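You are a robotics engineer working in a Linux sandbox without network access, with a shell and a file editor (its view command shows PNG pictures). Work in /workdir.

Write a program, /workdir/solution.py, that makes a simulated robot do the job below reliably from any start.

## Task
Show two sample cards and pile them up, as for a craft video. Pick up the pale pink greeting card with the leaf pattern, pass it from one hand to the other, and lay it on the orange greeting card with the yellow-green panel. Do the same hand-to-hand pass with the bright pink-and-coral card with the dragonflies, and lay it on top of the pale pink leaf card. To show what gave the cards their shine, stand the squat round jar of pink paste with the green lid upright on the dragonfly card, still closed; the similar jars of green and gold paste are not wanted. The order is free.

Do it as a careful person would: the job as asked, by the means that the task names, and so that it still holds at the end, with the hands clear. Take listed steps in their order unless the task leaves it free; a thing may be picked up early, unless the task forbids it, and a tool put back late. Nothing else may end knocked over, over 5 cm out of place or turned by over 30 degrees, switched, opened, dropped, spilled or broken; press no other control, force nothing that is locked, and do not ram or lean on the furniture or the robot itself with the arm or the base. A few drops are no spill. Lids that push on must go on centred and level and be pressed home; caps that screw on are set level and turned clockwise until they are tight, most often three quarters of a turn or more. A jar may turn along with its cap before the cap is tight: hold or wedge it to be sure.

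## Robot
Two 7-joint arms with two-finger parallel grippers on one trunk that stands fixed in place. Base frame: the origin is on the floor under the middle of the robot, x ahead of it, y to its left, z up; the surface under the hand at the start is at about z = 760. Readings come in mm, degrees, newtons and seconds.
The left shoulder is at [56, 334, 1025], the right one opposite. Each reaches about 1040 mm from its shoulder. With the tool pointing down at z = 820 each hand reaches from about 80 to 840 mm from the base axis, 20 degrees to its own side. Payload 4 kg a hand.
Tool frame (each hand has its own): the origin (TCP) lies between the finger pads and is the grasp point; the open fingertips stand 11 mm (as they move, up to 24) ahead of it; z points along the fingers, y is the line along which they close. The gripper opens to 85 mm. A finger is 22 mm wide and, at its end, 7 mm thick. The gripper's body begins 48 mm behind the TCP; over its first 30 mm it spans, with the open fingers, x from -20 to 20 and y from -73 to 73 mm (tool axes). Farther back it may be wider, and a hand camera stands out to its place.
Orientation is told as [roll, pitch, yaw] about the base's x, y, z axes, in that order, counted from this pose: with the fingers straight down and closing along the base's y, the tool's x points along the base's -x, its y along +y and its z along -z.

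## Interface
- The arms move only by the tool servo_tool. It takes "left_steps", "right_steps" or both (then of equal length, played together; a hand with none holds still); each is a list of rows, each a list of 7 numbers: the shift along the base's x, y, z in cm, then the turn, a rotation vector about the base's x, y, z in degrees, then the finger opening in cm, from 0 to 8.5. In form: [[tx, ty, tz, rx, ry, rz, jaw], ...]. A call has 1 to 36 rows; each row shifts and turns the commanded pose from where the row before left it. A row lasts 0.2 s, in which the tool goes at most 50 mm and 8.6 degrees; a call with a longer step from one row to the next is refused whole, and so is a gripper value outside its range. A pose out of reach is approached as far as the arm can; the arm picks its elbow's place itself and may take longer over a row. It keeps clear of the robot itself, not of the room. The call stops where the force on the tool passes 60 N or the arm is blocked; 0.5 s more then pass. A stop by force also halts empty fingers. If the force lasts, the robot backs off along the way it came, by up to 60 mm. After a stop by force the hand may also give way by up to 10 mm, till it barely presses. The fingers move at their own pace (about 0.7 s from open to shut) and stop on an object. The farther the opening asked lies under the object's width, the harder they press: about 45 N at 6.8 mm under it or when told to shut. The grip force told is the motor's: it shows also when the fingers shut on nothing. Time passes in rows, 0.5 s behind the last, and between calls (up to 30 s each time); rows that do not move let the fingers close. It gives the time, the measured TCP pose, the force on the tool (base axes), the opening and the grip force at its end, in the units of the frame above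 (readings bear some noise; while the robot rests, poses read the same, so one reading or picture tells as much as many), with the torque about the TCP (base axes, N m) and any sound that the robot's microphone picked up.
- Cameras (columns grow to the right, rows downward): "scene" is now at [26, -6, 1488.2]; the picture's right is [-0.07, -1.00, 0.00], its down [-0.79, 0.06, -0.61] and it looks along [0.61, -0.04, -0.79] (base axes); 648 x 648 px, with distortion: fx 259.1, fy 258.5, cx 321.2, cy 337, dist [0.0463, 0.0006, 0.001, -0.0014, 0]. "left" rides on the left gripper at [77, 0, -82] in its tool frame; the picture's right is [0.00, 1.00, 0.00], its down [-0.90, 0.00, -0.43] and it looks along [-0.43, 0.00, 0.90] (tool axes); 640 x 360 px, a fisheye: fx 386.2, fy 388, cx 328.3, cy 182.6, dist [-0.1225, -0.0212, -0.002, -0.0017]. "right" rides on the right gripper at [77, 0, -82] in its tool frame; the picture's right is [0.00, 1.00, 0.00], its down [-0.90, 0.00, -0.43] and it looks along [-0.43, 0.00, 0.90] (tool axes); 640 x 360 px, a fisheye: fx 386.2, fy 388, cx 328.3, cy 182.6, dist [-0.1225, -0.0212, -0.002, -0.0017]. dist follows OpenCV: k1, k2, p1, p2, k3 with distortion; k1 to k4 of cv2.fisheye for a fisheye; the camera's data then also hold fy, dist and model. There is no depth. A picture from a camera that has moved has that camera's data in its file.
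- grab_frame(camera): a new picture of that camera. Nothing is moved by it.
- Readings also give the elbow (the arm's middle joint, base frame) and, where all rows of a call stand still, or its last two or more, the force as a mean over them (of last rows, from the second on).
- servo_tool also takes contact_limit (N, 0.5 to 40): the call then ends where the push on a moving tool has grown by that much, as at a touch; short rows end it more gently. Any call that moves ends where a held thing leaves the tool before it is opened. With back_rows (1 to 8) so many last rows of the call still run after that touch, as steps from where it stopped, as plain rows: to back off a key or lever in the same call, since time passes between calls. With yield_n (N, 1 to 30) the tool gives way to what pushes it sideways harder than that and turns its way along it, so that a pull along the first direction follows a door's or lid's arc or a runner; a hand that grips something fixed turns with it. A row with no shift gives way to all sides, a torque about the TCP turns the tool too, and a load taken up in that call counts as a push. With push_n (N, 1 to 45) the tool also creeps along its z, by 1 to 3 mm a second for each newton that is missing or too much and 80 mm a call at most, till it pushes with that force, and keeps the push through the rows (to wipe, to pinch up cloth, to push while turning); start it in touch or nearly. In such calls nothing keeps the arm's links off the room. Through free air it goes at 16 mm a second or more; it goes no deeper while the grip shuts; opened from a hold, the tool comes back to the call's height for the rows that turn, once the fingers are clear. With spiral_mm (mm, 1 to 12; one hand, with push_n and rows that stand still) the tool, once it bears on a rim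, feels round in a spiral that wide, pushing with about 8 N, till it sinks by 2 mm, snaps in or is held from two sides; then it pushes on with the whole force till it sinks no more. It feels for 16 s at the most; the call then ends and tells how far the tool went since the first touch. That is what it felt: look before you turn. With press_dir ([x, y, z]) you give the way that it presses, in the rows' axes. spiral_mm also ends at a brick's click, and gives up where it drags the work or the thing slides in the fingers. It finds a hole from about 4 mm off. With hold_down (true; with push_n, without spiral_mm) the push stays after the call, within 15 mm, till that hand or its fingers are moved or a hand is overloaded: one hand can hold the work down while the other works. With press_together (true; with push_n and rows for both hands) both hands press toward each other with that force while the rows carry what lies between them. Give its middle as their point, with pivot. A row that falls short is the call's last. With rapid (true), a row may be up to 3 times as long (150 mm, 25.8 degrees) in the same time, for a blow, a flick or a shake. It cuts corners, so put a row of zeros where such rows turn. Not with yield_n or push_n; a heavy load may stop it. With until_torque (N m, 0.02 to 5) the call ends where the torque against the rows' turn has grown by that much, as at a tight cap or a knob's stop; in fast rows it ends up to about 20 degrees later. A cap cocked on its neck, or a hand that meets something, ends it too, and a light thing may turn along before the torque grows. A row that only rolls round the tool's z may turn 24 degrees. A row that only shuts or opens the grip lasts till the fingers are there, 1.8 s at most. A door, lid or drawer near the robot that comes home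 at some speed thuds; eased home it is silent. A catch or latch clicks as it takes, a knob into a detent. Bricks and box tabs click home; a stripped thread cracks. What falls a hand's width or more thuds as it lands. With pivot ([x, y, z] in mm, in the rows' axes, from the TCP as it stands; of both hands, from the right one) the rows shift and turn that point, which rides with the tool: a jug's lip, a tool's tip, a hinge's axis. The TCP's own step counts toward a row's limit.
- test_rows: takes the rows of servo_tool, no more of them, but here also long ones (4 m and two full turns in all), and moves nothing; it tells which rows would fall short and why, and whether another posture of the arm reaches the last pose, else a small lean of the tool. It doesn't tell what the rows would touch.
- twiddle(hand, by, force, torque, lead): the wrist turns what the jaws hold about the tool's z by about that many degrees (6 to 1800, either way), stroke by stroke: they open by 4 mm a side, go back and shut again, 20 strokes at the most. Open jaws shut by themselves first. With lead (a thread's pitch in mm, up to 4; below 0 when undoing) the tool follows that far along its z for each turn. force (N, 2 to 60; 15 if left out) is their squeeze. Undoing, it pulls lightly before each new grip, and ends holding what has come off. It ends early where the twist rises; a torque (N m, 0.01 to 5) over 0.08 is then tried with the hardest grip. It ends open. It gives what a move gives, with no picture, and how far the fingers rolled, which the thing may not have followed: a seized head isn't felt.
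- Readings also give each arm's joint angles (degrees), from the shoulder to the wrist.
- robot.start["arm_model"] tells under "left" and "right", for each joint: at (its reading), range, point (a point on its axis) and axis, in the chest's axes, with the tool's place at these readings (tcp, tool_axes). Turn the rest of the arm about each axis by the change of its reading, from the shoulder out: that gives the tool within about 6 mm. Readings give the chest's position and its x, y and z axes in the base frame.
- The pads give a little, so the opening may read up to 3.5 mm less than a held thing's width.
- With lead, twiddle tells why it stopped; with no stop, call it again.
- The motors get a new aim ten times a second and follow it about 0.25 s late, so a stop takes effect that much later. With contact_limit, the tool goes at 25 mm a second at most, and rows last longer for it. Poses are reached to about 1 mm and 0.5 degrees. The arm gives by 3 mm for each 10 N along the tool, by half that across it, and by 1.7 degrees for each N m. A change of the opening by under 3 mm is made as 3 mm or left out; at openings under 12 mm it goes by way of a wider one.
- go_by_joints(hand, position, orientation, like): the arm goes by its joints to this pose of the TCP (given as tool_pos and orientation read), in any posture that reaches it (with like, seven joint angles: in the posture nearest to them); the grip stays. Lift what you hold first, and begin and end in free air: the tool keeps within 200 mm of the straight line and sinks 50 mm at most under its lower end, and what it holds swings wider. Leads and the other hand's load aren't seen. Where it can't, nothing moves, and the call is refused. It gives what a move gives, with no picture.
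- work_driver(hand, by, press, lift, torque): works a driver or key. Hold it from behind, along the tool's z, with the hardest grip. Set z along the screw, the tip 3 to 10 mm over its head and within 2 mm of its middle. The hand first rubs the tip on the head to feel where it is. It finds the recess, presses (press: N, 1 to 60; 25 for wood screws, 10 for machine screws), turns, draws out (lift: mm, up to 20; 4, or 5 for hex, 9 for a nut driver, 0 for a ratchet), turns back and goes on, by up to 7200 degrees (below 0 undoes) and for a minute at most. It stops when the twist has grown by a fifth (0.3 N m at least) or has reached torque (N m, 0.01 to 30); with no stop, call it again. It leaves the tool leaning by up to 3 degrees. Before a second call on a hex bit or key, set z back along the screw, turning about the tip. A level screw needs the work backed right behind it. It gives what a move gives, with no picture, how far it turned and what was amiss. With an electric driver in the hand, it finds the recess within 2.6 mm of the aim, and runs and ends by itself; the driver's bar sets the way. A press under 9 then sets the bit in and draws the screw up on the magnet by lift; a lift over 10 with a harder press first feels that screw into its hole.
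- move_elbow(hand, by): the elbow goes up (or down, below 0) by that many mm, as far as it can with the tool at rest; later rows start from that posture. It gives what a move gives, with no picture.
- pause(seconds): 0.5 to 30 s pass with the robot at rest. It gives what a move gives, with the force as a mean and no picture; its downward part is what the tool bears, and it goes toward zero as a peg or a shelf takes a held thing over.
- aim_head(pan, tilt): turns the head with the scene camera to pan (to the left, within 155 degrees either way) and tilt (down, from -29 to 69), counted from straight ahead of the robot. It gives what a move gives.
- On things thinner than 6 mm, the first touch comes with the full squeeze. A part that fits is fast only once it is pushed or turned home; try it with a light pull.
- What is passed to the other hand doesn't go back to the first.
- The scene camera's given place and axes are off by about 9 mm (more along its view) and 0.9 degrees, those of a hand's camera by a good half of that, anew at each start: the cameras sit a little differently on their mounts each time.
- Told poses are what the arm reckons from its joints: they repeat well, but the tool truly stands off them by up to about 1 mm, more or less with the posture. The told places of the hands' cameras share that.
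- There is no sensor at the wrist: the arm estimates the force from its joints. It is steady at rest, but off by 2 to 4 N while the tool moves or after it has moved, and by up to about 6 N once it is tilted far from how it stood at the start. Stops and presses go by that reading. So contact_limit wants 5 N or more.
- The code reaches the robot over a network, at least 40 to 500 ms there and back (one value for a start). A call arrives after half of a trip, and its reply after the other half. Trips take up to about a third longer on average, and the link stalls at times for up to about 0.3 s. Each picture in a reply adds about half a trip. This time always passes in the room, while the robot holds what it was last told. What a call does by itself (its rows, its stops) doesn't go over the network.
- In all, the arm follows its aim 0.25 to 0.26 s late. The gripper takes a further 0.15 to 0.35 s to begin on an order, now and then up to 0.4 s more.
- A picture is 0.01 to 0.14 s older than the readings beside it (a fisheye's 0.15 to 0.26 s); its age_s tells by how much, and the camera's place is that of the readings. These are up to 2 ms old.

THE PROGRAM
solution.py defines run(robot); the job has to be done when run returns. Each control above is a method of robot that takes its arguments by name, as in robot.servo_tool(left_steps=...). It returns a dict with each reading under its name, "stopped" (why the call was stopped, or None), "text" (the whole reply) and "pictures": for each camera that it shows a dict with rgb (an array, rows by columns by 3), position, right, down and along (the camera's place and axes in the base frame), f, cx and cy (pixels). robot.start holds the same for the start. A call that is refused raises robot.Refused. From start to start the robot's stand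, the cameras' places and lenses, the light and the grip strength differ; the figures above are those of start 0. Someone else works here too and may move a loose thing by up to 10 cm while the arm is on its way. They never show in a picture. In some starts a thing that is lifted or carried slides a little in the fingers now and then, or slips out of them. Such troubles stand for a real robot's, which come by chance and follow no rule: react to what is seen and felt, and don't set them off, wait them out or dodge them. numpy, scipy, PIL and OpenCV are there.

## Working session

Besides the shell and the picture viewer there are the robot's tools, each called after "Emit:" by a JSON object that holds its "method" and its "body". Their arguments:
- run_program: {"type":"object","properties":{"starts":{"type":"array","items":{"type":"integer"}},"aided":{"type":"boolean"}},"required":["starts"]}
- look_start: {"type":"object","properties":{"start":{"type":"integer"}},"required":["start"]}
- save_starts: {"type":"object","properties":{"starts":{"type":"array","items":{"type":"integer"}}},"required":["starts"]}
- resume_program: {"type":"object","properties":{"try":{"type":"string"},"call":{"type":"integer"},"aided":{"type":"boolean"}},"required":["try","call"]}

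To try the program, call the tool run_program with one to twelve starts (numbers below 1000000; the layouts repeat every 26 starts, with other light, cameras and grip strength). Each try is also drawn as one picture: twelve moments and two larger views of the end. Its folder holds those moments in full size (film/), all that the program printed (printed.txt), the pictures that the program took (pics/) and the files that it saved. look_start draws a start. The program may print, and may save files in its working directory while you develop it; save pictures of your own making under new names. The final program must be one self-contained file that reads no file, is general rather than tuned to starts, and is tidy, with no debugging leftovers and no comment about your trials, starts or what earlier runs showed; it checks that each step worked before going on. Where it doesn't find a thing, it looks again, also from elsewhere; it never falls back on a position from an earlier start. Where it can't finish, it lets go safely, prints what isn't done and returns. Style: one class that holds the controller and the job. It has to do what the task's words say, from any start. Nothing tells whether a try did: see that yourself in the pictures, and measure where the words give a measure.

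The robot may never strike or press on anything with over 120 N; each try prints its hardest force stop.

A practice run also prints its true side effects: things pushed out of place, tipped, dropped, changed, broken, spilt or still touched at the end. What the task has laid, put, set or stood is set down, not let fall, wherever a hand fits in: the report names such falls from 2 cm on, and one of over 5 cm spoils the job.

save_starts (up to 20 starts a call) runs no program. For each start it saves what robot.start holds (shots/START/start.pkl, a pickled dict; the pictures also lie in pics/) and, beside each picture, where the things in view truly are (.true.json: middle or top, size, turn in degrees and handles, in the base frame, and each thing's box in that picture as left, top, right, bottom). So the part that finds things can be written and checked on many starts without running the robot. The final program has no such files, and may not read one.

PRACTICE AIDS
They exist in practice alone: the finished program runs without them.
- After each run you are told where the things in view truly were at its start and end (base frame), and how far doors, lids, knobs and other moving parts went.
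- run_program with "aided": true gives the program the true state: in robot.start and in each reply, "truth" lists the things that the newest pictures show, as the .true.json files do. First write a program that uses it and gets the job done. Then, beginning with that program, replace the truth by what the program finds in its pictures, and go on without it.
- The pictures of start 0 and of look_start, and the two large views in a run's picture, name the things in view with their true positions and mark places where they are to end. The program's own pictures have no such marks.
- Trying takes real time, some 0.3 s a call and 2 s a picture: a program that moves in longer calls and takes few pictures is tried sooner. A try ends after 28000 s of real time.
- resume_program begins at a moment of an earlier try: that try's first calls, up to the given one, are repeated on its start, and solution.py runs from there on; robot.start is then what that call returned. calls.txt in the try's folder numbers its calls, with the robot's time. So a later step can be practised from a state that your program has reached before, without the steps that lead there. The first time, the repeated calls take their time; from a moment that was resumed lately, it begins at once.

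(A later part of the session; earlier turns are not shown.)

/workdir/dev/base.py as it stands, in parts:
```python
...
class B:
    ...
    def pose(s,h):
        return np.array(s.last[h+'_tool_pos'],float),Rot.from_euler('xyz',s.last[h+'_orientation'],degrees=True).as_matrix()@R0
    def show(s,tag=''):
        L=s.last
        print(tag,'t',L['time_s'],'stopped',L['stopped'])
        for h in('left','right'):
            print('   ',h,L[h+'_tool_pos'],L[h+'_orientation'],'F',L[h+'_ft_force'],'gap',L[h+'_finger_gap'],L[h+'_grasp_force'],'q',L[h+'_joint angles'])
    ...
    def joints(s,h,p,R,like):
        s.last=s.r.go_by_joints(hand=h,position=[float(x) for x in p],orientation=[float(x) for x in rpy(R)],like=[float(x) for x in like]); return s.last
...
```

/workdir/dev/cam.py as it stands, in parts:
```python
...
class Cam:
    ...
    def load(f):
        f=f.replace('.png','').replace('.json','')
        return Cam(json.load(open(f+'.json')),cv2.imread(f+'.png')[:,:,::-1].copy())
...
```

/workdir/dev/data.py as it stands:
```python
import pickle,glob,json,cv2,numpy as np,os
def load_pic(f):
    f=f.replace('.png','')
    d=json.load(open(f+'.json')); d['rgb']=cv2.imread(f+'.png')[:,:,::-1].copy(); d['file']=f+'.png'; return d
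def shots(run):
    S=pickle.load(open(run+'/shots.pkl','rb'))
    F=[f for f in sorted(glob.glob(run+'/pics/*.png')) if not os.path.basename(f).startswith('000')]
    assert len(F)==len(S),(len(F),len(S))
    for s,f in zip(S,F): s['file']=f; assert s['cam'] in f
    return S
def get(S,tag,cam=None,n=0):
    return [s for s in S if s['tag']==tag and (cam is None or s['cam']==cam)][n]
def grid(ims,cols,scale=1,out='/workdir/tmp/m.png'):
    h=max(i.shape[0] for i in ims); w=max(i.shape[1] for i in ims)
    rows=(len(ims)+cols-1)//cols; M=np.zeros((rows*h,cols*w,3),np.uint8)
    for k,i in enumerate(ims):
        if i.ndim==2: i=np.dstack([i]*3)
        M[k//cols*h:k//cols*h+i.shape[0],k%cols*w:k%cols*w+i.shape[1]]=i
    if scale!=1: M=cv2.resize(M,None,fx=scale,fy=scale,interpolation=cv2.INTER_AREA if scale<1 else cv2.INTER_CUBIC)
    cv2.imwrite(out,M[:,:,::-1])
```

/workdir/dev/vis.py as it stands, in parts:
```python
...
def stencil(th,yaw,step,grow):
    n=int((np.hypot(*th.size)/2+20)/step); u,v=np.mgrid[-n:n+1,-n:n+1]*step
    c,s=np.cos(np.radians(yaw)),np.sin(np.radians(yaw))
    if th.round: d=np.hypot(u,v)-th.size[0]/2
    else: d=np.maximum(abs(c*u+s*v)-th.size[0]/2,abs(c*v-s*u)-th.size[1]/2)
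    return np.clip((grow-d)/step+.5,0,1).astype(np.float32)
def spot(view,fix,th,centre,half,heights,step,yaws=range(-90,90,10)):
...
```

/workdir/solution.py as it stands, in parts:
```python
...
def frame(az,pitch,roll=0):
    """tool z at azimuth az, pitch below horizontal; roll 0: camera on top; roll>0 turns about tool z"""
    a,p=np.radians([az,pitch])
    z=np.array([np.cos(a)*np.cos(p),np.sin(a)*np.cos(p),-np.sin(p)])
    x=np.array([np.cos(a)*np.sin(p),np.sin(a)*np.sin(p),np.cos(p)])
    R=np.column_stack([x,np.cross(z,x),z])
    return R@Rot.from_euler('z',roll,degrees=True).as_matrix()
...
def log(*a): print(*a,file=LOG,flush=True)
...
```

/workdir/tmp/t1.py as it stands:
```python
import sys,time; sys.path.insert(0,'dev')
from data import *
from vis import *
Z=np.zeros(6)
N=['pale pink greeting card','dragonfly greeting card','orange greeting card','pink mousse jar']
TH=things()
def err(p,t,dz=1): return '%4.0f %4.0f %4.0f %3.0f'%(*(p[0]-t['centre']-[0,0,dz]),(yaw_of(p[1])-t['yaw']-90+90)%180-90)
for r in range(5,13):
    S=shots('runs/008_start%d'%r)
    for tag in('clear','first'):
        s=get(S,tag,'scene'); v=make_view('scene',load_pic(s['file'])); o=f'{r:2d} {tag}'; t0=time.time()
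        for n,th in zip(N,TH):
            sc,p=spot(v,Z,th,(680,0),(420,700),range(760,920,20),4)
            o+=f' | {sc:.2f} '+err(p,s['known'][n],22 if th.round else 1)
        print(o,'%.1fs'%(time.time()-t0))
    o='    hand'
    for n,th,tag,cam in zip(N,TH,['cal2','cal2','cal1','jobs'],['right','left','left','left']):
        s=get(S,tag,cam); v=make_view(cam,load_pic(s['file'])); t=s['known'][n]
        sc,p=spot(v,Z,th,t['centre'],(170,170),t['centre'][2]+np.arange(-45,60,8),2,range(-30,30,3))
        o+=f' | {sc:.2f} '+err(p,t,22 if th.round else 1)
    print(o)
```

```bash
cd /workdir && python3 - <<'E'
import pickle,numpy as np
for i in range(40):
    p=pickle.load(open(f'shots/{i}/start.pkl','rb')); q=p['left_joint angles']
    if q[1]<10 or q[0]>20: print(i,p['left_tool_pos'],q,p['left_elbow'])
m=p['arm_model']['left']; print(m['range']); print(m['point'][:4])
print(p.keys())
E
sed -i 's|return np.clip((grow-d)/step+.5,0,1)|return np.clip((grow-d)/(4 if th.round else 10)+.5,0,1)|' dev/vis.py; python3 tmp/t2.py | cut -c1-120; python3 tmp/t1.py | grep -v first
```

```text
25 [477.0, 260.9, 1034.8] [139.6, -47.0, 83.7, 90.6, 46.8, 94.2, 125.6] [298.2, 518.1, 1315.8]
[[-175.0, 175.0], [-126.0, 126.0], [-175.0, 175.0], [2.0, 145.0], [-175.0, 175.0], [-117.0, 117.0], [-175.0, 175.0]]
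[[60.0, 330.0, -128.4], [59.5, 335.3, 0.0], [155.5, 351.2, 186.6], [249.3, 355.3, 375.0]]
dict_keys(['stopped', 'text', 'time_s', 'left_tool_pos', 'left_orientation', 'left_ft_force', 'left_ft_torque', 'left_finger_gap', 'left_grasp_force', 'left_joint angles', 'left_elbow', 'right_tool_pos', 'right_orientation', 'right_ft_force', 'right_ft_torque', 'right_finger_gap', 'right_grasp_force', 'right_joint angles', 'right_elbow', 'chest position', 'chest axes', 'head pan, tilt', 'pictures', 'arm_model'])
_start5 rms 0.51 [8, 8, 7]   1.7  -0.3  -0.8  0.0 |   0.0   1.2  -0.1  0.0 |  -2.4   2.5  -0.2  1.0 [-7.4 -6.8 -3.2 -0.7
_start6 rms 0.53 [8, 8, 7]  -0.5   0.1   0.2 -1.0 |  -0.3  -0.3   1.2  0.0 |  -1.3  -0.4  -0.0  1.0 [ 4.7  1.5  0.7 -0.5
_start7 rms 0.55 [8, 8, 7]  -0.4   0.0   0.7  0.0 |  -1.8   0.4   1.3  0.0 |  -2.7   1.1  -0.2  2.0 [ 0.3  5.8 -2.6 -0.1
_start8 rms 0.56 [8, 8, 7]   0.0  -1.5   0.1  0.0 |  -0.9   0.6   0.1  0.0 |  -1.4   1.7  -1.0  1.0 [-1.8 -1.1 -2.6 -0.1
_start9 rms 0.52 [8, 8, 7]  -0.0  -0.8   0.1  0.0 |  -0.4   0.5   0.5  0.0 |  -1.5   1.7  -0.7  1.0 [ 2.1  4.6  0.  -0.2
start10 rms 0.75 [8, 8, 7]  -0.5  -1.0   3.1 -1.0 |  -1.8   0.1   3.6  0.0 |  -2.2   2.0   1.7  2.0 [ 1.1  6.2  3.3 -0.1
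start11 rms 0.47 [8, 8, 7]  -0.4  -0.4   0.6  0.0 |  -2.9   1.0   0.5  0.0 |  -2.7   1.3  -0.5  2.0 [ 3.1 -2.1 -0.1 -0.6
start12 rms 0.46 [8, 8, 7]  -0.2  -0.3  -0.3  0.0 |   0.3   0.2   0.3  0.0 |  -2.0   0.5  -0.2  1.0 [ 3.   4.   2.7 -0.4
 5 clear | 0.75   10   12   22   0 | 0.78   17    8   12   0 | 0.65   33   10   -8   1 | 0.73   11   11   14  -2 2.1s
    hand | 0.69   -2    2   10   0 | 0.76   -6  -10   -6   0 | 0.65  -16    6    2   3 | 0.84   -2  -10  -11  -2
 6 clear | 0.72  -28    6    2   0 | 0.80   -9   10  -28   0 | 0.63  -33    4   -8   1 | 0.60  -43    5   -6  -2 2.1s
    hand | 0.68    4    4   18   0 | 0.75    2    6   -6   0 | 0.66   -4   -2   18   0 | 0.86    6    6   -3  -2
 7 clear | 0.73  -26   10   42   0 | 0.77   -7    2   12   0 | 0.64    5    4   -8   1 | 0.79  -13    5   14  -2 2.1s
    hand | 0.69    6   -2   10   0 | 0.75    4    0   -6   0 | 0.65  -10   -6   10   0 | 0.86    8    0   -3  -2
 8 clear | 0.75  -22   12   42   0 | 0.78   -7    8   12   0 | 0.64    9   10   -8   1 | 0.69   -9   11   14  -2 2.1s
    hand | 0.68    4    6   18   0 | 0.77   -4    0   -6   0 | 0.64  -10    4   10   0 | 0.85    2    0  -11  -2
 9 clear | 0.72  -40   -6   42   0 | 0.79   -1   -2   -8   0 | 0.66   -1   -8   -8   1 | 0.72  -51  -11   34  -2 1.9s
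    hand | 0.70    4    0   18   0 | 0.76    4    6   -6   0 | 0.65   -2   -4   10   0 | 0.85    8    4   -3  -2
10 clear | 0.71   -6    2    2   0 | 0.77   25    2  -48   0 | 0.64  -11    0   -8   1 | 0.70   -9    5   -6  -2 2.2s
    hand | 0.68    0   -4   18   0 | 0.75    6    0    2   0 | 0.65  -10   -2   18   3 | 0.85    4    0    5  -2
11 clear | 0.73  -34    8   22   0 | 0.79    1    8  -28   0 | 0.64  -23    6   -8   1 | 0.76  -49    7   14  -2 2.2s
    hand | 0.70   -4    2    2   0 | 0.74   -4    4   -6   0 | 0.67   -6    0   10   0 | 0.85    2    4   -3  -2
12 clear | 0.75  -20   14   42   0 | 0.77    3   10   12   0 | 0.65   23   16   -8   1 | 0.72    1   17   14  -2 2.1s
    hand | 0.69    4    0   26   0 | 0.73    4    2   -6   0 | 0.66   -6   -2   10   3 | 0.85    8    2   -3  -2
```

```bash
cd /workdir && python3 - <<'E'
import pickle
for i in (0,26,5,31):
    p=pickle.load(open(f'shots/{i}/start.pkl','rb')); print(i,p['left_tool_pos'],p['right_tool_pos'])
E
cat dev/base.py - > solution.py <<'E'
def run(robot):
    b=B(robot)
    for rows in ([[5,0,0,0,0,0,8.5]],[[5,0,0,0,0,0,8.5],[70,0,0,0,0,0,8.5]]):
        r=robot.test_rows(right_steps=rows); print({k:v for k,v in r.items() if k!='pictures'})
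    q=b.last['left_joint angles']
    like=[q[0]-180,-q[1],q[2]-180]+q[3:]
    p,R=b.pose('left')
    b.joints('left',[480,350,1050],R,like); b.show('flip')
E
```

```text
0 [459.3, 291.6, 1039.9] [530.4, -117.5, 1006.4]
26 [421.1, 186.4, 1088.1] [437.6, -142.2, 1071.2]
5 [435.2, 149.9, 1060.0] [487.3, -243.0, 1018.6]
31 [490.2, 233.0, 1025.3] [508.3, -192.4, 1028.9]
```

Emit:
{"method": "run_program", "body": {"starts": [25], "aided": true}}

```text
start 25: the program ran to its end; ended at 10 s after 3 calls; force stops 0; side effects: none; picture: runs/009_start25/film.png
truly, at the start (base frame, mm): pale pink greeting card middle [450.0, -100.0, 857.0], turned -90.0 degrees; orange greeting card middle [727.0, 62.0, 767.0], turned -111.0 degrees; dragonfly greeting card middle [483.0, 132.0, 847.0], turned -90.0 degrees; pink mousse jar middle [857.0, -59.0, 784.0], turned -88.0 degrees; dragonfly greeting card front middle [483.0, 132.0, 849.0], turned to -0.0 degrees (shut 0.0, open 178.0); pale pink greeting card front middle [450.0, -100.0, 859.0], turned to -0.0 degrees (shut 0.0, open 178.0); wooden card rack middle [480.0, 150.0, 803.0], turned -90.0 degrees; gift box middle [480.0, -100.0, 808.0], turned -90.0 degrees; yellow blending tool middle [610.0, -205.0, 796.0], turned -90.0 degrees; leaf folder flap middle [707.0, 389.0, 769.0], turned to -0.0 degrees (shut 0.0, open 178.0); leaf embossing folder middle [707.0, 389.0, 767.0], turned -59.0 degrees; wooden stamp middle [585.0, -305.0, 772.0], turned -82.0 degrees; flower folder flap middle [739.0, 354.0, 774.0], turned to -0.0 degrees (shut 0.0, open 178.0); flower embossing folder middle [739.0, 354.0, 772.0], turned -68.0 degrees; orange card flap middle [685.0, 75.0, 768.0], turned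 to -0.0 degrees (shut 0.0, open 178.0); pink blending tool middle [680.0, -205.0, 796.0], turned -90.0 degrees
truly, at the end (base frame, mm): pale pink greeting card middle [450.0, -100.0, 857.0], turned -90.0 degrees; orange greeting card middle [727.0, 62.0, 767.0], turned -111.0 degrees; dragonfly greeting card middle [483.0, 132.0, 847.0], turned -90.0 degrees; pink mousse jar middle [857.0, -59.0, 784.0], turned -88.0 degrees; pale pink greeting card front middle [450.0, -100.0, 859.0], turned to -0.0 degrees (shut 0.0, open 178.0); dragonfly greeting card front middle [483.0, 132.0, 849.0], turned to -0.0 degrees (shut 0.0, open 178.0); gift box middle [480.0, -100.0, 808.0], turned -90.0 degrees; wooden card rack middle [480.0, 150.0, 803.0], turned -90.0 degrees; yellow blending tool middle [610.0, -205.0, 796.0], turned -90.0 degrees; leaf folder flap middle [707.0, 389.0, 769.0], turned to -0.0 degrees (shut 0.0, open 178.0); leaf embossing folder middle [707.0, 389.0, 767.0], turned -59.0 degrees; wooden stamp middle [585.0, -305.0, 772.0], turned -82.0 degrees; flower folder flap middle [739.0, 354.0, 774.0], turned to -0.0 degrees (shut 0.0, open 178.0); flower embossing folder middle [739.0, 354.0, 772.0], turned -68.0 degrees; pink blending tool middle [680.0, -205.0, 796.0], turned -90.0 degrees; leaf folder sleeve middle [734.0, 405.0, 768.0], turned -59.0 degrees
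truly, parts that move: dragonfly greeting card front turns from 0 (shut) to 178 (open) degrees: -0 at the start, -0 to -0 on the way, -0 at the end; pale pink greeting card front turns from 0 (shut) to 178 (open) degrees: -0 at the start, -0 to -0 on the way, -0 at the end; leaf folder flap turns from 0 (shut) to 178 (open) degrees: -0 at the start, -0 to -0 on the way, -0 at the end; flower folder flap turns from 0 (shut) to 178 (open) degrees: -0 at the start, -0 to -0 on the way, -0 at the end; orange card flap turns from 0 (shut) to 178 (open) degrees: -0 at the start, -0 to -0 on the way, -0 at the end
6.0], 'yaw': -88.0, 'tilt': 0, 'foot_top_z': [766.0, 802.0]}, {'name': 'dragonfly greeting card front', 'centre': [483.0, 132.0, 849.0], 'handles': [[483.0, 66.0, 849.0]], 'moves': 'turns', 'axis': [-1.0, 0.0, 0.0], 'pivot': [483.0, 199.0, 848.0], 'now': -0.0, 'shut_open': [0.0, 178.0]}, {'name': 'pale pink greeting card front', 'centre': [450.0, -100.0, 859.0], 'handles': [[450.0, -165.0, 859.0]], 'moves': 'turns', 'axis': [-1.0, 0.0, 0.0], 'pivot': [450.0, -36.0, 858.0], 'now': -0.0, 'shut_open': [0.0, 178.0]}, {'name': 'wooden card rack', 'centre': [480.0, 150.0, 803.0], 'size': [170.0, 120.0, 87.0], 'yaw': -90.0, 'tilt': 0, 'foot_top_z': [760.0, 847.0]}, {'name': 'gift box', 'centre': [480.0, -100.0, 808.0], 'size': [131.0, 131.0, 97.0], 'yaw': -90.0, 'tilt': 0, 'foot_top_z': [760.0, 857.0]}, {'name': 'yellow blending tool', 'centre': [610.0, -205.0, 796.0], 'size': [32.0, 32.0, 73.0], 'yaw': -90.0, 'tilt': 0, 'foot_top_z': [760.0, 833.0]}, {'name': 'leaf folder flap', 'centre': [707.0, 389.0, 769.0], 'handles': [[634.0, 346.0, 769.0]], 'moves': 'turns', 'axis': [-0.51, 0.86, 0.0], 'pivot': [780.0, 432.0, 768.0], 'now': -0.0, 'shut_open': [0.0, 178.0]}, {'name':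 'leaf embossing folder', 'centre': [707.0, 389.0, 767.0], 'size': [126.0, 170.0, 1.0], 'yaw': -59.0, 'tilt': 0, 'foot_top_z': [767.0, 768.0]}, {'name': 'wooden stamp', 'centre': [585.0, -305.0, 772.0], 'size': [62.0, 34.0, 25.0], 'yaw': -82.0, 'tilt': 0, 'foot_top_z': [760.0, 785.0]}, {'name': 'flower folder flap', 'centre': [739.0, 354.0, 774.0], 'handles': [[660.0, 323.0, 774.0]], 'moves': 'turns', 'axis': [-0.37, 0.93, 0.0], 'pivot': [818.0, 386.0, 773.0], 'now': -0.0, 'shut_open': [0.0, 178.0]}, {'name': 'flower embossing folder', 'centre': [739.0, 354.0, 772.0], 'size': [126.0, 170.0, 1.0], 'yaw': -68.0, 'tilt': 0, 'foot_top_z': [771.0, 773.0]}, {'name': 'orange card flap', 'centre': [685.0, 75.0, 768.0], 'handles': [[719.0, 65.0, 769.0]], 'moves': 'turns', 'axis': [-0.36, -0.93, 0.0], 'pivot': [653.0, 90.0, 768.0], 'now': -0.0, 'shut_open': [0.0, 178.0]}, {'name': 'pink blending tool', 'centre': [680.0, -205.0, 796.0], 'size': [32.0, 32.0, 73.0], 'yaw': -90.0, 'tilt': 0, 'foot_top_z': [760.0, 833.0]}]}
flip t 10.0 stopped None
    left [480.0, 349.7, 1050.0] [0.1, -0.1, -0.2] F [0.6, -0.6, 0.4] gap 85.1 0.0 q [-47.1, 50.6, -100.3, 85.7, 50.8, 100.7, 134.1]
    right [421.7, -184.1, 1091.4] [0.1, -0.1, -0.1] F [-0.6, -0.3, -0.8] gap 85.1 0.1 q [-14.0, 15.7, -47.6, 85.1, 11.6, 84.1, 146.2]
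```

```bash
cd /workdir && python3 - <<'E'
import re
for l in open('runs/009_start25/printed.txt').read().split('\n')[:2]:
    print(re.sub(r"'truth': \[.*","",l)[:1200]); print()
E
```

```text
{'stopped': None, 'text': 'every row is in reach', 'every row is in reach': '', 

{'stopped': None, 'text': 'right hand would fall short: row 2 (row 2: joint 6 at its end (1 is at the shoulder); short by 497.0 mm and 0.0 degrees; no clear posture reaches the last pose from here)', 'right hand would fall short': 'row 2 (row 2: joint 6 at its end (1 is at the shoulder); short by 497.0 mm and 0.0 degrees; no clear posture reaches the last pose from here)', 
```

```bash
cd /workdir && cat > dev/main.py <<'E'
"""Pass two cards from hand to hand, pile them on the orange card and stand the pink jar on top.

Lengths are in mm, angles in degrees and colours in CIE Lab. A pose is a pair of a position and
a rotation matrix in the base frame. A card's frame sits in the middle of its face, with x along
the long side, away from the robot, and z out of the face.
"""
from types import SimpleNamespace

import cv2
import numpy as np
from scipy.optimize import least_squares
from scipy.spatial.transform import Rotation

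HANDS = ("left", "right")
OTHER = {"left": "right", "right": "left"}
SIDE = {"left": 1, "right": -1}
TRIES = 4

TABLE = 760
TOOL_DOWN = np.diag([-1.0, 1.0, -1.0])
ELBOW_UP = [0, 30, -30, 85, 15, 75, 140]
CAMERA_AT = np.array([77.0, 0.0, -82.0])
CAMERA_TILT = 25.5
FINGER_AHEAD, FINGER_WIDTH, FINGER_THICK = 24, 22, 7.5
JAWS_CARD, JAWS_WIDE = 33, 85

CARD_THICK = 2.6
JAR_HEIGHT = 40
JAR_LIFT = 39
LAY_TILT = 35
SHOW_AT = np.array([620.0, 0.0, TABLE + 190.0])
PATCH = 15

# Each thing: its name, its size seen from above, and the ranges of the colours that it shows.
PALE = ("pale pink card", (169, 129),
        [((58, 3, -3), (100, 10, 16)), ((52, 10, -3), (100, 26, 14)), ((55, -12, 7), (100, -1, 26))])
DRAGONFLY = ("dragonfly card", (181, 133), [((40, 28, -18), (75, 70, 4)), ((38, 26, 4), (75, 70, 27))])
ORANGE = ("orange card", (157, 127), [((50, -30, 24), (90, 12, 70)), ((33, 15, 17), (65, 36, 45))])
JAR = ("jar of pink paste", (67, 67), [((40, -24, -5), (85, -6, 6))])
INK_PADS = ("ink pads", (86, 86), [((8, -4, -22), (45, 5, -5))])
PINK_LABEL = ((40, 3, -4), (85, 16, 7))


def turn(axis, angle):
    return Rotation.from_euler(axis, angle, degrees=True).as_matrix()


def heading(vector):
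    return np.degrees(np.arctan2(vector[1], vector[0]))


def pointing(azimuth, pitch, roll=0):
    """Tool axes with the fingers at this azimuth and pitch; with no roll the camera is on top."""
    return turn("z", azimuth) @ turn("y", pitch - 90) @ TOOL_DOWN @ turn("z", 180 + roll)


def level(z):
    return np.array([0.0, 0.0, z]), np.eye(3)


def chain(first, second):
    return first[0] + first[1] @ second[0], first[1] @ second[1]


def inverse(pose):
    return -pose[1].T @ pose[0], pose[1].T


def slid(pose, along=0, across=0, angle=0):
    """The pose shifted and turned in its own plane."""
    return chain(pose, (np.array([along, across, 0.0]), turn("z", angle)))


def shifted(pose, shift):
    return pose[0] + shift, pose[1]


def backed(pose, distance, rise=0):
    """The tool pose drawn back along the fingers, and raised."""
    return shifted(pose, np.array([0, 0, rise]) - distance * pose[1][:, 2])


def apart(first, second):
    return np.linalg.norm(first[0] - second[0])


def aimed(target, distance, axes):
    """The tool pose with these axes whose camera looks at the target from that far."""
    sight = axes @ turn("y", -CAMERA_TILT)[:, 2]
    return target - distance * sight - axes @ CAMERA_AT, axes


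def balanced_lab(rgb):
    """The picture in Lab, with its greys made neutral and brought to one brightness."""
    image = cv2.GaussianBlur(rgb.astype(np.float32), (0, 0), 0.6)
    pixels = image[::3, ::3].reshape(-1, 3)
    pixels = pixels[(pixels.min(1) > 50) & (pixels.max(1) < 250)]
    cast, brightness = np.ones(3), 160
    for width in (0.25, 0.12, 0.06):
        tint = np.log(pixels / cast)
        tint -= tint.mean(1, keepdims=True)
        grey = np.abs(tint).max(1) < width
        if grey.sum() > 200:
            cast = cast * np.exp(np.median(tint[grey], axis=0))
            brightness = np.percentile(pixels[grey].mean(1), 70)
    image = np.clip(image / cast * (160 / brightness) / 255, 0, 1)
    return cv2.cvtColor(image.astype(np.float32), cv2.COLOR_RGB2Lab)


def stencil(thing, yaw, step, grow):
    """A soft mask of the thing's outline, grown all round."""
    count = int((np.hypot(*thing.size) / 2 + 20) / step)
    x, y = np.mgrid[-count:count + 1, -count:count + 1] * step
    if thing.round:
        outside, softness = np.hypot(x, y) - thing.size[0] / 2, 4
    else:
        local = np.stack([x, y], -1) @ turn("z", yaw)[:2, :2]
        outside, softness = (np.abs(local) - thing.size / 2).max(-1), 10
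    return np.clip((grow - outside) / softness + 0.5, 0, 1).astype(np.float32)


def peak(scores):
    """The best place in a map of scores, counted from its middle, and the score there."""
    i, j = np.unravel_index(scores.argmax(), scores.shape)
    if not (0 < i < scores.shape[0] - 1 and 0 < j < scores.shape[1] - 1):
        return 0.0, 0.0, 0.0
    di, dj = [(a - c) / (2 * (a - 2 * b + c) - 1e-9)
              for a, b, c in (scores[i - 1:i + 2, j], scores[i, j - 1:j + 2])]
    return i + di - scores.shape[0] // 2, j + dj - scores.shape[1] // 2, scores[i, j]


class CardShow:
    """The controller and the job. A step that fails raises RuntimeError."""

    def __init__(self, robot):
        self.robot = robot
        self.now = robot.start
        self.jaws = dict.fromkeys(HANDS, JAWS_WIDE)
        self.mounts = {camera: np.zeros(6) for camera in HANDS + ("scene",)}
        self.pale, self.dragonfly, self.orange, self.jar, self.pads = [
            SimpleNamespace(name=name, size=np.array(size, float), round=size[0] == size[1],
                            colours=colours, pose=None, hand=None, in_hand=None)
            for name, size, colours in (PALE, DRAGONFLY, ORANGE, JAR, INK_PADS)]

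    # Arms

    def pose(self, hand):
        axes = Rotation.from_euler("xyz", self.now[hand + "_orientation"], degrees=True).as_matrix()
        return np.array(self.now[hand + "_tool_pos"], float), axes @ TOOL_DOWN

    def rows(self, hand, way, stride, swing=8):
        """Rows that take the tool through the poses of the way, so many mm and degrees a row."""
        rows, last = [], self.pose(hand)
        for pose in way:
            shift = pose[0] - last[0]
            twist = Rotation.from_matrix(pose[1] @ last[1].T).as_rotvec(degrees=True)
            count = int(max(np.linalg.norm(shift) / stride, np.linalg.norm(twist) / swing)) + 1
            rows += [(shift / count / 10).tolist() + (twist / count).tolist() + [self.jaws[hand] / 10]] * count
            last = pose
        return rows

    def move(self, ways, stride=40, **limits):
        """Move one hand or both along their ways. Only a move with a limit may be stopped."""
        rows = {hand: self.rows(hand, way, stride) for hand, way in ways.items()}
        count = max(map(len, rows.values())) + 1
        for hand, own in rows.items():
            own += [[0.0] * 6 + [self.jaws[hand] / 10]] * (count - len(own))
        for first in range(0, count, 36):
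            steps = {hand + "_steps": own[first:first + 36] for hand, own in rows.items()}
            self.now = self.robot.servo_tool(**steps, **limits)
            if self.now["stopped"]:
                break
        if self.now["stopped"] and not limits:
            raise RuntimeError(self.now["stopped"])

    def in_reach(self, hand, way):
        rows = self.rows(hand, way, 1000, 180)
        return "every row is in reach" in self.robot.test_rows(**{hand + "_steps": rows})["text"]

    def grip(self, hand, opening):
        """Send the fingers to this opening and tell the gap that they come to."""
        self.jaws[hand] = opening
        self.now = self.robot.servo_tool(**{hand + "_steps": [[0.0] * 6 + [opening / 10]] * 3})
        return self.now[hand + "_finger_gap"]

    @staticmethod
    def resting(hand):
        side = SIDE[hand]
        return np.array([540, 280 * side, TABLE + 230.0]), pointing(-80 * side, 20, 105 * side)

    @staticmethod
    def watching(hand, target, azimuth=70, pitch=40, distance=320):
        """A pose from which the hand's camera looks at the target from the hand's own side."""
        side = SIDE[hand]
        axes = pointing(-azimuth * side, pitch, (85 + pitch) * side) @ turn("y", CAMERA_TILT)
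        return aimed(target, distance, axes)

    # Cameras

    def look(self, camera):
        picture = self.robot.grab_frame(camera=camera)["pictures"][camera]
        u, _, vt = np.linalg.svd(np.array([picture[axis] for axis in ("right", "down", "along")], float).T)
        lens = [[picture["f"], 0, picture["cx"]], [0, picture["fy"], picture["cy"]], [0, 0, 1]]
        return SimpleNamespace(camera=camera, lab=balanced_lab(np.asarray(picture["rgb"])),
                               told=(np.array(picture["position"], float), u @ vt),
                               lens=np.array(lens, float), dist=np.array(picture["dist"], float),
                               fisheye=picture["model"] == "fisheye")

    def eye(self, view):
        """The pose of the view's camera, with the error of its mount taken out."""
        mount = self.mounts[view.camera]
        return chain(view.told, (mount[:3], Rotation.from_rotvec(mount[3:], degrees=True).as_matrix()))

    def project(self, view, points):
        """The pixels that show these points; those far off the axis are put outside the picture."""
        place, axes = self.eye(view)
        local, k = (points - place) @ axes, view.dist
        off_axis = np.hypot(local[..., 0], local[..., 1]) + 1e-9
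        angle = np.minimum(np.arctan2(off_axis, local[..., 2]), 1.15)
        if view.fisheye:
            radius = angle * np.polyval([k[3], k[2], k[1], k[0], 1], angle ** 2)
        else:
            radius = np.tan(angle) * np.polyval([k[4], k[1], k[0], 1], np.tan(angle) ** 2)
        pixels = local[..., :2] * (radius / off_axis)[..., None] * np.diag(view.lens)[:2] + view.lens[:2, 2]
        return np.where(angle[..., None] < 1.15, pixels, -99).astype(np.float32)

    def hit(self, view, pixels, plane):
        """The points where the rays of a hand camera's pixels meet the plane of a pose."""
        place, axes = self.eye(view)
        flat = cv2.fisheye.undistortPoints(np.reshape(pixels, (-1, 1, 2)).astype(float), view.lens, view.dist[:4])
        rays = np.column_stack([flat[:, 0], np.ones(len(flat))]) @ axes.T
        normal = plane[1][:, 2]
        return place + rays * ((plane[0] - place) @ normal / (rays @ normal))[:, None]

    def flatten(self, view, image, pose, half, step=1):
        """The image as it lies on the plane of the pose: rows along its x, columns along its y."""
        along, across = [np.arange(-round(size / step), round(size / step) + 1) * step for size in half]
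        points = pose[0] + along[:, None, None] * pose[1][:, 0] + across[None, :, None] * pose[1][:, 1]
        return np.atleast_3d(cv2.remap(image, self.project(view, points), None, cv2.INTER_LINEAR))

    # Finding things

    def spot(self, view, thing, middle, half, heights, step, yaws=range(-90, 90, 10)):
        """The score and the pose of the level outline that the thing's colours fill best."""
        masks = np.dstack([cv2.inRange(view.lab, *colour) / np.float32(255) for colour in thing.colours])
        kernels = {}
        for yaw in [0] if thing.round else yaws:
            inside = stencil(thing, yaw, step, 0)
            around = stencil(thing, yaw, step, 12) - inside
            if thing.round:
                inside -= stencil(thing, yaw, step, -10)
            kernels[yaw] = inside / inside.sum() - around / around.sum()
        best = (-1, None)
        for z in heights:
            origin = np.array([middle[0], middle[1], z])
            flat = self.flatten(view, masks, (origin, np.eye(3)), half, step)
            shares = np.atleast_3d(cv2.blur(flat, (int(thing.size[0] / step),) * 2))
            all_there = np.clip(shares.min(2) / 0.025, 0, 1)
            for yaw, kernel in kernels.items():
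                scores = cv2.filter2D(flat.max(2), -1, kernel, borderType=cv2.BORDER_CONSTANT) * all_there
                x, y, score = peak(scores)
                if score > best[0]:
                    best = score, (origin + [x * step, y * step, 0], turn("z", yaw))
        return best

    def search(self, thing, heights, view=None):
        """Find the thing roughly, anywhere on the table, turning the head if it isn't in sight."""
        for pan in (0, 30, -30):
            if view is None:
                self.now = self.robot.aim_head(pan=pan, tilt=48)
                view = self.look("scene")
            score, pose = self.spot(view, thing, (680, 0), (420, 700), heights, 4)
            if score > 0.45:
                thing.pose = pose
                return view
            view = None
        raise RuntimeError(f"the {thing.name} is not to be seen")

    def learn(self, view, card):
        """Keep patches of the card's print, by which it is followed from now on."""
        half = np.floor(card.size / 2 - 3)
        image = cv2.GaussianBlur(self.flatten(view, view.lab, card.pose, half), (0, 0), 0.8)
        inside = np.zeros(image.shape[:2], np.uint8)
        inside[PATCH:-PATCH, PATCH:-PATCH] = 1
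        contrast = cv2.GaussianBlur(image[..., 0] - image[..., 1], (0, 0), 1.5)
        corners = cv2.goodFeaturesToTrack(contrast, 20, 0.002, 19, mask=inside, blockSize=PATCH)
        corners = corners[:, 0, ::-1].astype(int)
        card.marks = corners - half
        card.patches = [image[i - PATCH:i + PATCH + 1, j - PATCH:j + PATCH + 1] for i, j in corners]

    def likeness(self, view, card, pose, reach, step):
        """For each patch, how well it fits at each shift from where the pose would have it."""
        half, span = np.floor(card.size / 2) + reach, reach + PATCH
        image = cv2.GaussianBlur(self.flatten(view, view.lab, pose, half), (0, 0), 0.8)
        maps = [cv2.matchTemplate(image[i - span:i + span + 1:step, j - span:j + span + 1:step].copy(),
                                  patch[::step, ::step].copy(), cv2.TM_CCOEFF_NORMED)
                for (i, j), patch in zip((card.marks + half).astype(int), card.patches)]
        return np.nan_to_num(np.array(maps))

    def match(self, view, card, pose, reach=30, swing=8, slack=2.5):
        """Find the card's print near the pose and in its plane; None if too few patches agree."""
        votes = []
        for angle in range(-swing, swing + 1, 4):
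            maps = np.clip(self.likeness(view, card, slid(pose, angle=angle), reach, 2), 0, 1)
            along, across, score = peak(cv2.GaussianBlur((maps ** 3).mean(0), (0, 0), 0.8))
            votes.append((score, slid(slid(pose, angle=angle), 2 * along, 2 * across)))
        pose = max(votes, key=lambda vote: vote[0])[1]
        for _ in range(2):
            peaks = np.array([peak(scores) for scores in self.likeness(view, card, pose, 7, 1)])
            found, good = card.marks + peaks[:, :2], peaks[:, 2] > 0.6
            if good.sum() < 5:
                return None

            def misfit(change):
                return card.marks @ turn("z", change[2])[:2, :2].T + change[:2] - found

            fit = least_squares(lambda change: misfit(change)[good].ravel(), np.zeros(3), loss="cauchy").x
            good &= np.linalg.norm(misfit(fit), axis=1) < slack
            pixels = self.project(view, pose[0] + found @ pose[1][:, :2].T)
            pose = slid(pose, *fit)
        return SimpleNamespace(view=view, pose=pose, pixels=pixels, good=good) if good.sum() >= 5 else None

    def calibrate(self, views, cards, slack):
        """Fit the hand cameras' mounts and the cards' heights so that all views agree.

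        Returns the heights and how far the views still disagree.
        """
        matches = [[self.match(view, card, card.pose, 44, 4, slack) for view in views] for card in cards]
        matches = [[match for match in own if match] for own in matches]
        if min(map(len, matches)) < 3:
            raise RuntimeError("the cards show in too few views")
        usual_error = np.tile([12, 12, 16, 1.2, 1.2, 1.2], 2)

        def spread(values):
            self.mounts.update(left=values[:6], right=values[6:12])
            misses = [values[:12] / usual_error]
            for z, own in zip(values[12:], matches):
                points = np.array([self.hit(match.view, match.pixels, level(z))[:, :2] for match in own])
                good = np.array([match.good for match in own])
                mean = (points * good[..., None]).sum(0) / np.maximum(good.sum(0), 1)[:, None]
                misses.append((points - mean)[good].ravel())
            return np.concatenate(misses)

        start = np.r_[self.mounts["left"], self.mounts["right"], [card.pose[0][2] for card in cards]]
        fit = least_squares(spread, start, loss="soft_l1", f_scale=0.7, x_scale="jac").x
        return fit[12:], np.sqrt(np.mean(spread(fit) ** 2))

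    def tour(self):
        """Look at the cards from all round with both hands, which also unwinds the wrists.

        Returns all the views and, for each card, the one that shows it from straight above.
        """
        views, best = [], {}
        stands, mat = [self.pale, self.dragonfly], [self.orange, self.jar]
        for things, azimuth, lean in ((stands, 180, 0), (stands, 90, 25), (stands, 0, 15),
                                      (mat, 0, 35), (stands, -90, 0)):
            middle = np.mean([thing.pose[0] for thing in things], axis=0)
            self.move({hand: [aimed(middle + [0, 132 * side, 0], 290, pointing(-azimuth * side, 90 - lean))]
                       for hand, side in SIDE.items()})
            pair = {hand: self.look(hand) for hand in HANDS}
            views += pair.values()
            for card in things if things is stands else things[:1]:
                view = pair["left" if card.pose[0][1] > middle[1] else "right"]
                if azimuth in (180, 0):
                    self.outline(view, card, card.pose[0][2] + np.arange(-60, 61, 10))
                    best[card.name] = view
        middle = np.mean([card.pose[0] for card in stands], axis=0)
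        self.move({hand: [self.watching(hand, middle + [30, 86 * side, 0], 75, 35)] for hand, side in SIDE.items()})
        return views + [self.look(hand) for hand in HANDS], best

    def outline(self, view, card, heights):
        """Put the card's pose right by its coloured outline in a view from above."""
        score, pose = self.spot(view, card, card.pose[0], (220, 220), heights, 3)
        if score < 0.45:
            raise RuntimeError(f"the {card.name} is not where it was")
        yaws = heading(pose[1][:, 0]) + np.arange(-7, 7.1, 0.5)
        card.pose = self.spot(view, card, pose[0], (130, 130), [pose[0][2]], 1.5, yaws)[1]

    def survey(self):
        """Find everything, learn the cards' prints and calibrate the hand cameras on them."""
        self.move({hand: [self.aside(hand)] for hand in HANDS})
        cards, view = [self.pale, self.dragonfly, self.orange], None
        for thing in cards + [self.jar]:
            view = self.search(thing, range(TABLE, TABLE + 160, 20), view)
        views, best = self.tour()
        for slack in (5, 2.5):
            for card in cards:
                self.learn(best[card.name], card)
            heights, disagreement = self.calibrate(views, cards, slack)
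            for card, z in zip(cards, heights):
                self.outline(best[card.name], card, [z])
        if disagreement > 1.2:
            raise RuntimeError("the views of the cards disagree")
        for card in cards:
            self.learn(best[card.name], card)
        mat = self.orange.pose[0] - [0, 0, CARD_THICK]
        self.jar.pose = np.append(self.jar.pose[0][:2], mat[2] + JAR_HEIGHT), np.eye(3)
        score, pose = self.spot(best[self.orange.name], self.pads, mat, (250, 250), [mat[2] + 35], 3)
        self.pads.pose = pose if score > 0.25 else None

    @staticmethod
    def aside(hand):
        return np.array([480, 340 * SIDE[hand], TABLE + 280.0]), TOOL_DOWN

    def locate(self, card, hand):
        """Measure anew where a lying card is, with this hand's camera; tell how far it has gone."""
        before = card.pose
        for azimuth in (None, 60, 80):
            if azimuth:
                self.search(card, [before[0][2]])
                self.move({hand: [self.watching(hand, card.pose[0], azimuth, 45, 340)]})
            view = self.look(hand)
            guess = card.pose[0], before[1]
            match = self.match(view, card, guess) or self.match(view, card, guess, 120, 40)
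            if match:
                card.pose = match.pose
                return apart(before, card.pose) + abs(heading(before[1].T @ card.pose[1][:, 0]))
        raise RuntimeError(f"the {card.name} is not to be seen")

    def follow(self, card, view):
        """Make sure that the card is still held, and measure how it sits in the fingers."""
        if self.now[card.hand + "_finger_gap"] < 1:
            raise RuntimeError(f"the {card.name} has slipped out of the fingers")
        tool = self.pose(card.hand)
        card.pose = chain(tool, card.in_hand)
        match = self.match(view, card, card.pose) or self.match(view, card, card.pose, 60, 40)
        if match:
            card.pose, card.in_hand = match.pose, chain(inverse(tool), match.pose)

    def locate_jar(self, hand, reach=130):
        """Measure where the jar is with this hand's camera; False if no pink-labelled lid shows."""
        view, (x, y, z) = self.look(hand), self.jar.pose[0]
        score, pose = self.spot(view, self.jar, (x, y), (reach, reach), [z], 1.5)
        label = self.flatten(view, cv2.inRange(view.lab, *PINK_LABEL), pose, (22, 22))
        if score < 0.45 or label.mean() / 255 < 0.04:
            return False
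        self.jar.pose = pose
        return True

    # Cards

    @staticmethod
    def pinch(card, hand, along, depth, slant):
        """The tool pose that takes the card by its faces at the long edge on the hand's side."""
        side = SIDE[hand]
        tip = np.array([along, side * (card.size[1] / 2 - depth), -CARD_THICK / 2])
        return backed(chain(card.pose, (tip, pointing(-side * (90 - slant), 0, 90 * side))), FINGER_AHEAD)

    def take(self, card, hand):
        """Shut the fingers on the card; if it isn't between them, open them again."""
        if not 1 < self.grip(hand, 0) < 8:
            self.grip(hand, JAWS_CARD)
            return False
        tool = self.pose(hand)
        place, axes = chain(inverse(tool), card.pose)
        place[1] = np.sign(axes[1, 2]) * CARD_THICK / 2
        card.hand, card.in_hand = hand, (place, axes)
        return True

    def pick_up(self, card, hand):
        """Take the card at the end that overhangs its stand, while the other hand watches."""
        other, above = OTHER[hand], np.array([30, 0, 90])
        self.jaws[hand] = JAWS_CARD
        way = []
        for _ in range(TRIES + 1):
            grip = self.pinch(card, hand, 13 - card.size[0] / 2, 38, 17)
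            before = backed(grip, 100)
            self.move({hand: way + [shifted(before, above), before], other: [self.watching(other, card.pose[0])]})
            way = [shifted(before, above)]
            if self.locate(card, other) > 4:
                continue
            grip = self.pinch(card, hand, 13 - card.size[0] / 2, 38, 17)
            self.move({hand: [grip]}, stride=15)
            if self.locate(card, other) < 8 and self.take(card, hand):
                return
            self.move({hand: [before]}, stride=20)
        raise RuntimeError(f"the {card.name} could not be taken")

    def hand_over(self, card, below):
        """Show the card and pass it to the other hand, which grips it so as to lay it down well."""
        giver, taker = card.hand, OTHER[card.hand]
        self.jaws[taker] = JAWS_CARD
        tool, shown = self.pose(giver), chain((SHOW_AT, turn("z", -5)), inverse(card.in_hand))
        watch = self.watching(taker, SHOW_AT, 70, 30, 300)
        self.move({taker: [watch], giver: [backed(tool, 0, 40)]}, stride=25)
        self.move({giver: [shifted(tool, [60, 0, 90]), shown]}, stride=25)
        slant = np.clip(-SIDE[taker] * heading(below.pose[1][:, 0]), 10, 25)
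        along = -9 - (card.size[1] / 2 - 28) * np.tan(np.radians(slant))
        for _ in range(TRIES):
            self.follow(card, self.look(taker))
            grip = self.pinch(card, taker, along, 28, slant)
            self.move({taker: [backed(grip, 80)]})
            self.move({taker: [grip]}, stride=15)
            if self.take(card, taker):
                self.grip(giver, JAWS_CARD)
                self.move({giver: [backed(self.pose(giver), 80), self.watching(giver, SHOW_AT, 70, 30, 300)]}, 30)
                return
            self.move({taker: [backed(grip, 80), watch]}, stride=25)
        raise RuntimeError(f"the {card.name} could not be passed")

    def place_on(self, card, below):
        """The pose for the card on the one below, and the way along its y that is free of the ink pads."""
        yaw = np.clip(heading(below.pose[1][:, 0]), -35, 35)
        goal, free = (below.pose[0] + [0, 0, CARD_THICK], turn("z", yaw)), 0
        if self.pads.pose is not None and apart(goal, self.pads.pose) < 190:
            ahead, beside, _ = np.sign(chain(inverse(goal), self.pads.pose)[0])
            spare = (card.size - below.size) / 2
            goal, free = slid(goal, -ahead * spare[0], -beside * (spare[1] + (5 if below is self.orange else 0))), -beside
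        return goal, free

    def lay(self, card, below):
        """Rest the card's free edge on the pile, let the held edge down and draw the fingers out."""
        hand, other, side = card.hand, OTHER[card.hand], SIDE[card.hand]
        width = card.size[1]

        def leaning(tilt, lift=0, across=0):
            edge = chain(goal, (np.array([0, across - side * width / 2, lift]), turn("x", side * tilt)))
            return slid(edge, across=side * width / 2)

        def carrying(*how):
            return chain(leaning(*how), inverse(card.in_hand))

        for _ in range(TRIES):
            goal, free = self.place_on(card, below)
            self.move({hand: [carrying(15, 140, 90 * side), carrying(LAY_TILT, 80, 90 * side)]}, stride=30)
            self.move({other: [self.watching(other, goal[0] + [0, 0, 50], 55, 45, 330)]})
            if self.locate(below, other) < 15:
                break
        goal, free = self.place_on(card, below)
        self.move({hand: [carrying(LAY_TILT, 70, 20 * free)]}, stride=25)
        self.follow(card, self.look(other))
        self.move({hand: [carrying(LAY_TILT, 16, 20 * free)]}, stride=15)
        self.follow(card, self.look(other))
        self.move({hand: [carrying(LAY_TILT, 0)]}, stride=8)
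        self.grip(hand, JAWS_CARD)
        card.hand, card.pose = None, goal

        tool = self.pose(hand)
        held_edge = [slid(leaning(tilt), across=side * width / 2)[0] for tilt in range(LAY_TILT, -1, -1)]
        rest = chain(inverse(tool), (held_edge[0], tool[1]))[0]
        rest[1] = -np.sign(tool[1][2, 1]) * JAWS_CARD / 2
        tips = np.array([[x * FINGER_WIDTH / 2, y * (JAWS_CARD / 2 + FINGER_THICK), FINGER_AHEAD]
                         for x in (-1, 1) for y in (-1, 1)])
        way = []
        for count, edge in enumerate(held_edge[6:]):
            axes = goal[1] @ turn("x", side * min(0.6 * count, 12)) @ goal[1].T @ tool[1]
            pose = edge - [0, 0, CARD_THICK] - axes @ rest, axes
            room = pose[0][2] + (tips @ axes[2]).min() - below.pose[0][2] - 3.5
            if room < 0:
                break
            way += [pose] if count % 3 == 2 else []
        self.move({hand: way + [backed(pose, 0, max(-room, 0))]}, stride=10)
        out = shifted(self.pose(hand), goal[1] @ [0, 25 * side, 4])
        self.move({hand: [out]}, stride=5)
        self.move({hand: [shifted(out, goal[1] @ [0, 10 * side, 70]), self.resting(hand)]})
        self.locate(card, other)
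        self.move({other: [self.resting(other)]})
        if apart(card.pose, below.pose) > 45:
            raise RuntimeError(f"the {card.name} lies askew on the {below.name}")

    def show_and_pile(self, card, below, hand):
        self.pick_up(card, hand)
        self.hand_over(card, below)
        self.lay(card, below)

    # Jar

    def jar_grip(self, hand):
        """The steepest grip across the jar's lid that the arm reaches with some room to spare."""
        place = self.jar.pose[0] - [0, 0, 5]
        azimuth = np.clip(heading(place - [0, 330 * SIDE[hand], 0]), -12, 12)
        for pitch in range(56, 27, -4):
            grip = place, pointing(azimuth, pitch)
            far = shifted(grip, [10, 0, 0])
            if self.in_reach(hand, [backed(grip, 130, 20), far, backed(far, 0, JAR_LIFT)]):
                return grip
        raise RuntimeError("the jar is out of reach")

    def round_the_pads(self, start, end):
        """Points from start to end that keep a carried jar and the fingers off the ink pads."""
        points = np.linspace(start, end, 9)
        if self.pads.pose is not None:
            away = (points - self.pads.pose[0]) * [1, 1, 0]
            distance = np.linalg.norm(away, axis=1)
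            gone = np.linalg.norm(points - start, axis=1)
            room = np.minimum(np.minimum(distance[0] + 0.4 * gone, distance[-1] + 0.4 * gone[::-1]), 125)
            points += away * np.maximum(room / distance - 1, 0)[:, None]
        return points

    def take_jar(self, hand):
        """Come up to the jar in stages, looking each time, and grip it."""
        self.jaws[hand] = JAWS_WIDE
        grip = self.jar_grip(hand)
        for _ in range(TRIES + 2):
            for distance in (130, 50):
                self.move({hand: [backed(grip, distance, distance / 6)]})
                if not self.locate_jar(hand):
                    self.move({hand: [backed(grip, 130, 100)]})
                    if not self.locate_jar(hand, 220):
                        self.move({hand: [self.facing(hand)]})
                        self.search(self.jar, [self.jar.pose[0][2]])
                    break
                if apart(shifted(self.jar.pose, [0, 0, -5]), grip) > distance / 6:
                    break
            else:
                grip = self.jar.pose[0] - [0, 0, 5], grip[1]
                self.move({hand: [grip]}, stride=8, contact_limit=8)
                if apart(self.pose(hand), grip) < 6 and 62 < self.grip(hand, 55) < 74:
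                    return
                self.grip(hand, JAWS_WIDE)
            self.move({hand: [backed(grip, 130, 22)]})
            grip = self.jar_grip(hand)
        raise RuntimeError("the jar could not be taken")

    @staticmethod
    def facing(hand):
        return np.array([650, 200 * SIDE[hand], TABLE + 240.0]), pointing(-10 * SIDE[hand], 70)

    def stand_jar(self, card):
        """Carry the jar low, so that a slip does no harm, and set it down in the middle of the card."""
        hand = "left" if self.jar.pose[0][1] > 0 else "right"
        side = SIDE[hand]
        self.jaws[hand] = JAWS_WIDE
        self.move({hand: [(np.array([600, 280 * side, TABLE + 240.0]), pointing(70 * side, 90)), self.facing(hand)]})
        for _ in range(TRIES):
            self.take_jar(hand)
            place, axes = self.pose(hand)
            stand = card.pose[0] + [0, 0, JAR_HEIGHT - 5]
            over = np.append(stand[:2], place[2] + JAR_LIFT)
            way = [(point, axes) for point in self.round_the_pads(place + [0, 0, JAR_LIFT], over)]
            self.move({hand: way}, stride=15)
            self.move({hand: [(stand - [0, 0, 8], axes)]}, stride=3, contact_limit=6)
            self.grip(hand, JAWS_WIDE)
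            self.jar.pose = card.pose[0] + [0, 0, JAR_HEIGHT], np.eye(3)
            self.move({hand: [backed(self.pose(hand), 60, 20), backed((stand, axes), 130, 80)]}, stride=25)
            if self.locate_jar(hand) and apart(self.jar.pose, shifted(card.pose, [0, 0, JAR_HEIGHT])) < 30:
                self.move({hand: [self.facing(hand)]})
                return
        raise RuntimeError("the jar could not be set down on the card")

    # The job

    def unwind(self):
        for hand in HANDS:
            if self.now[hand + "_joint angles"][1] < 0:
                self.now = self.robot.go_by_joints(hand=hand, position=self.aside(hand)[0].tolist(),
                                                   orientation=[0, 0, 0], like=ELBOW_UP)

    def run(self):
        self.unwind()
        self.survey()
        self.move({hand: [self.resting(hand)] for hand in HANDS})
        first = "left" if self.pale.pose[0][1] > self.dragonfly.pose[0][1] else "right"
        self.show_and_pile(self.pale, self.orange, first)
        self.show_and_pile(self.dragonfly, self.pale, OTHER[first])
        self.stand_jar(self.dragonfly)


def run(robot):
    CardShow(robot).run()
E
cat > dev/trace.py <<'E'


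# ---- practice-only tracing ----
import time as _time, traceback as _tb, pickle as _pk
_LOG=open('log.txt','w')
def _log(*a): print(*a,file=_LOG,flush=True)
print_=print
def _p(pose): return 'None' if pose is None else '(%.1f %.1f %.1f y%.1f)'%(*pose[0],heading(pose[1][:,0]))
_NAMES={'pale pink greeting card':'P','dragonfly greeting card':'D','orange greeting card':'O','pink mousse jar':'J'}
class _Robot:
    def __init__(s,r): s._r=r; s.start=r.start; s.Refused=r.Refused; s.n=0
    def __getattr__(s,name):
        f=getattr(s._r,name)
        def call(**k):
            r=f(**k); s.n+=1
            if name=='grab_frame':
                seen={}
                for t in r.get('truth',[]):
                    if t['name'] in _NAMES: seen.setdefault(_NAMES[t['name']],t)
                _log(f'#{s.n} pic',k['camera'],*[f"{n}{[int(x) for x in t['centre']]}y{t['yaw']+90:.0f}t{t['tilt']}" for n,t in seen.items()])
            elif name=='test_rows': _log(f'#{s.n} test',r['text'][:150])
            else:
                hs=[h for h in HANDS if h+'_steps' in k or k.get('hand')==h]
                _log(f'#{s.n}',name[:5],r['time_s'],*[f"{h[0].upper()}{np.round(r[h+'_tool_pos']).astype(int).tolist()} g{r[h+'_finger_gap']} F{np.linalg.norm(r[h+'_ft_force']):.0f} q{np.round(r[h+'_joint angles']).astype(int).tolist()}".replace(', ',',') for h in hs],
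                     'STOP '+r['stopped'] if r['stopped'] else '',*['NOTE '+kk+': '+str(v) for kk,v in r.items() if 'reach' in kk or 'sound' in kk or 'heard' in kk])
            return r
        return call
def _wrap(name,show):
    f=getattr(CardShow,name)
    def g(self,*a,**k):
        if show is None: _log('==',name,*[getattr(x,'name',x) for x in a if isinstance(x,(str,SimpleNamespace))])
        r=f(self,*a,**k)
        if show: _log('   ',name,show(self,a,r))
        return r
    setattr(CardShow,name,g)
_wrap('spot',lambda s,a,r:f'{a[1].name} {r[0]:.2f} {_p(r[1])}')
_wrap('calibrate',lambda s,a,r:f"{np.round(r[0],1)} rms {r[1]:.2f} {np.round(s.mounts['left'],1)} {np.round(s.mounts['right'],1)}")
_m=CardShow.match
def _match(self,view,card,pose,*a):
    r=_m(self,view,card,pose,*a)
    if len(a)<3: _log('    match',card.name,a,'guess',_p(pose),'->',_p(r.pose)+' n%d'%r.good.sum() if r else None)
    return r
CardShow.match=_match
for _n in('survey','pick_up','hand_over','lay','take_jar','stand_jar','recover','fetch_card','clear_away','free_hands','bring_to_edge'):
    if hasattr(CardShow,_n): _wrap(_n,None)
def print(*a): _log('PRINT',*a); print_(*a)
_run=run
def run(robot):
    try: _run(_Robot(robot))
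    except Exception as e:
        _log('CRASH',_tb.format_exc()); print_('CRASH',repr(e)[:200])
E
python3 - <<'E'
import sys; sys.path.insert(0,'dev')
import main, base, numpy as np
for a in[(10,20,30),(-73,0,90),(180,90,0)]: print(np.abs(main.pointing(*a)-base.frame(*a)).max())
E
cat dev/main.py dev/trace.py > solution.py
```

```text
2.220446049250313e-16
2.2204460492503128e-16
1.2246467991473532e-16
```

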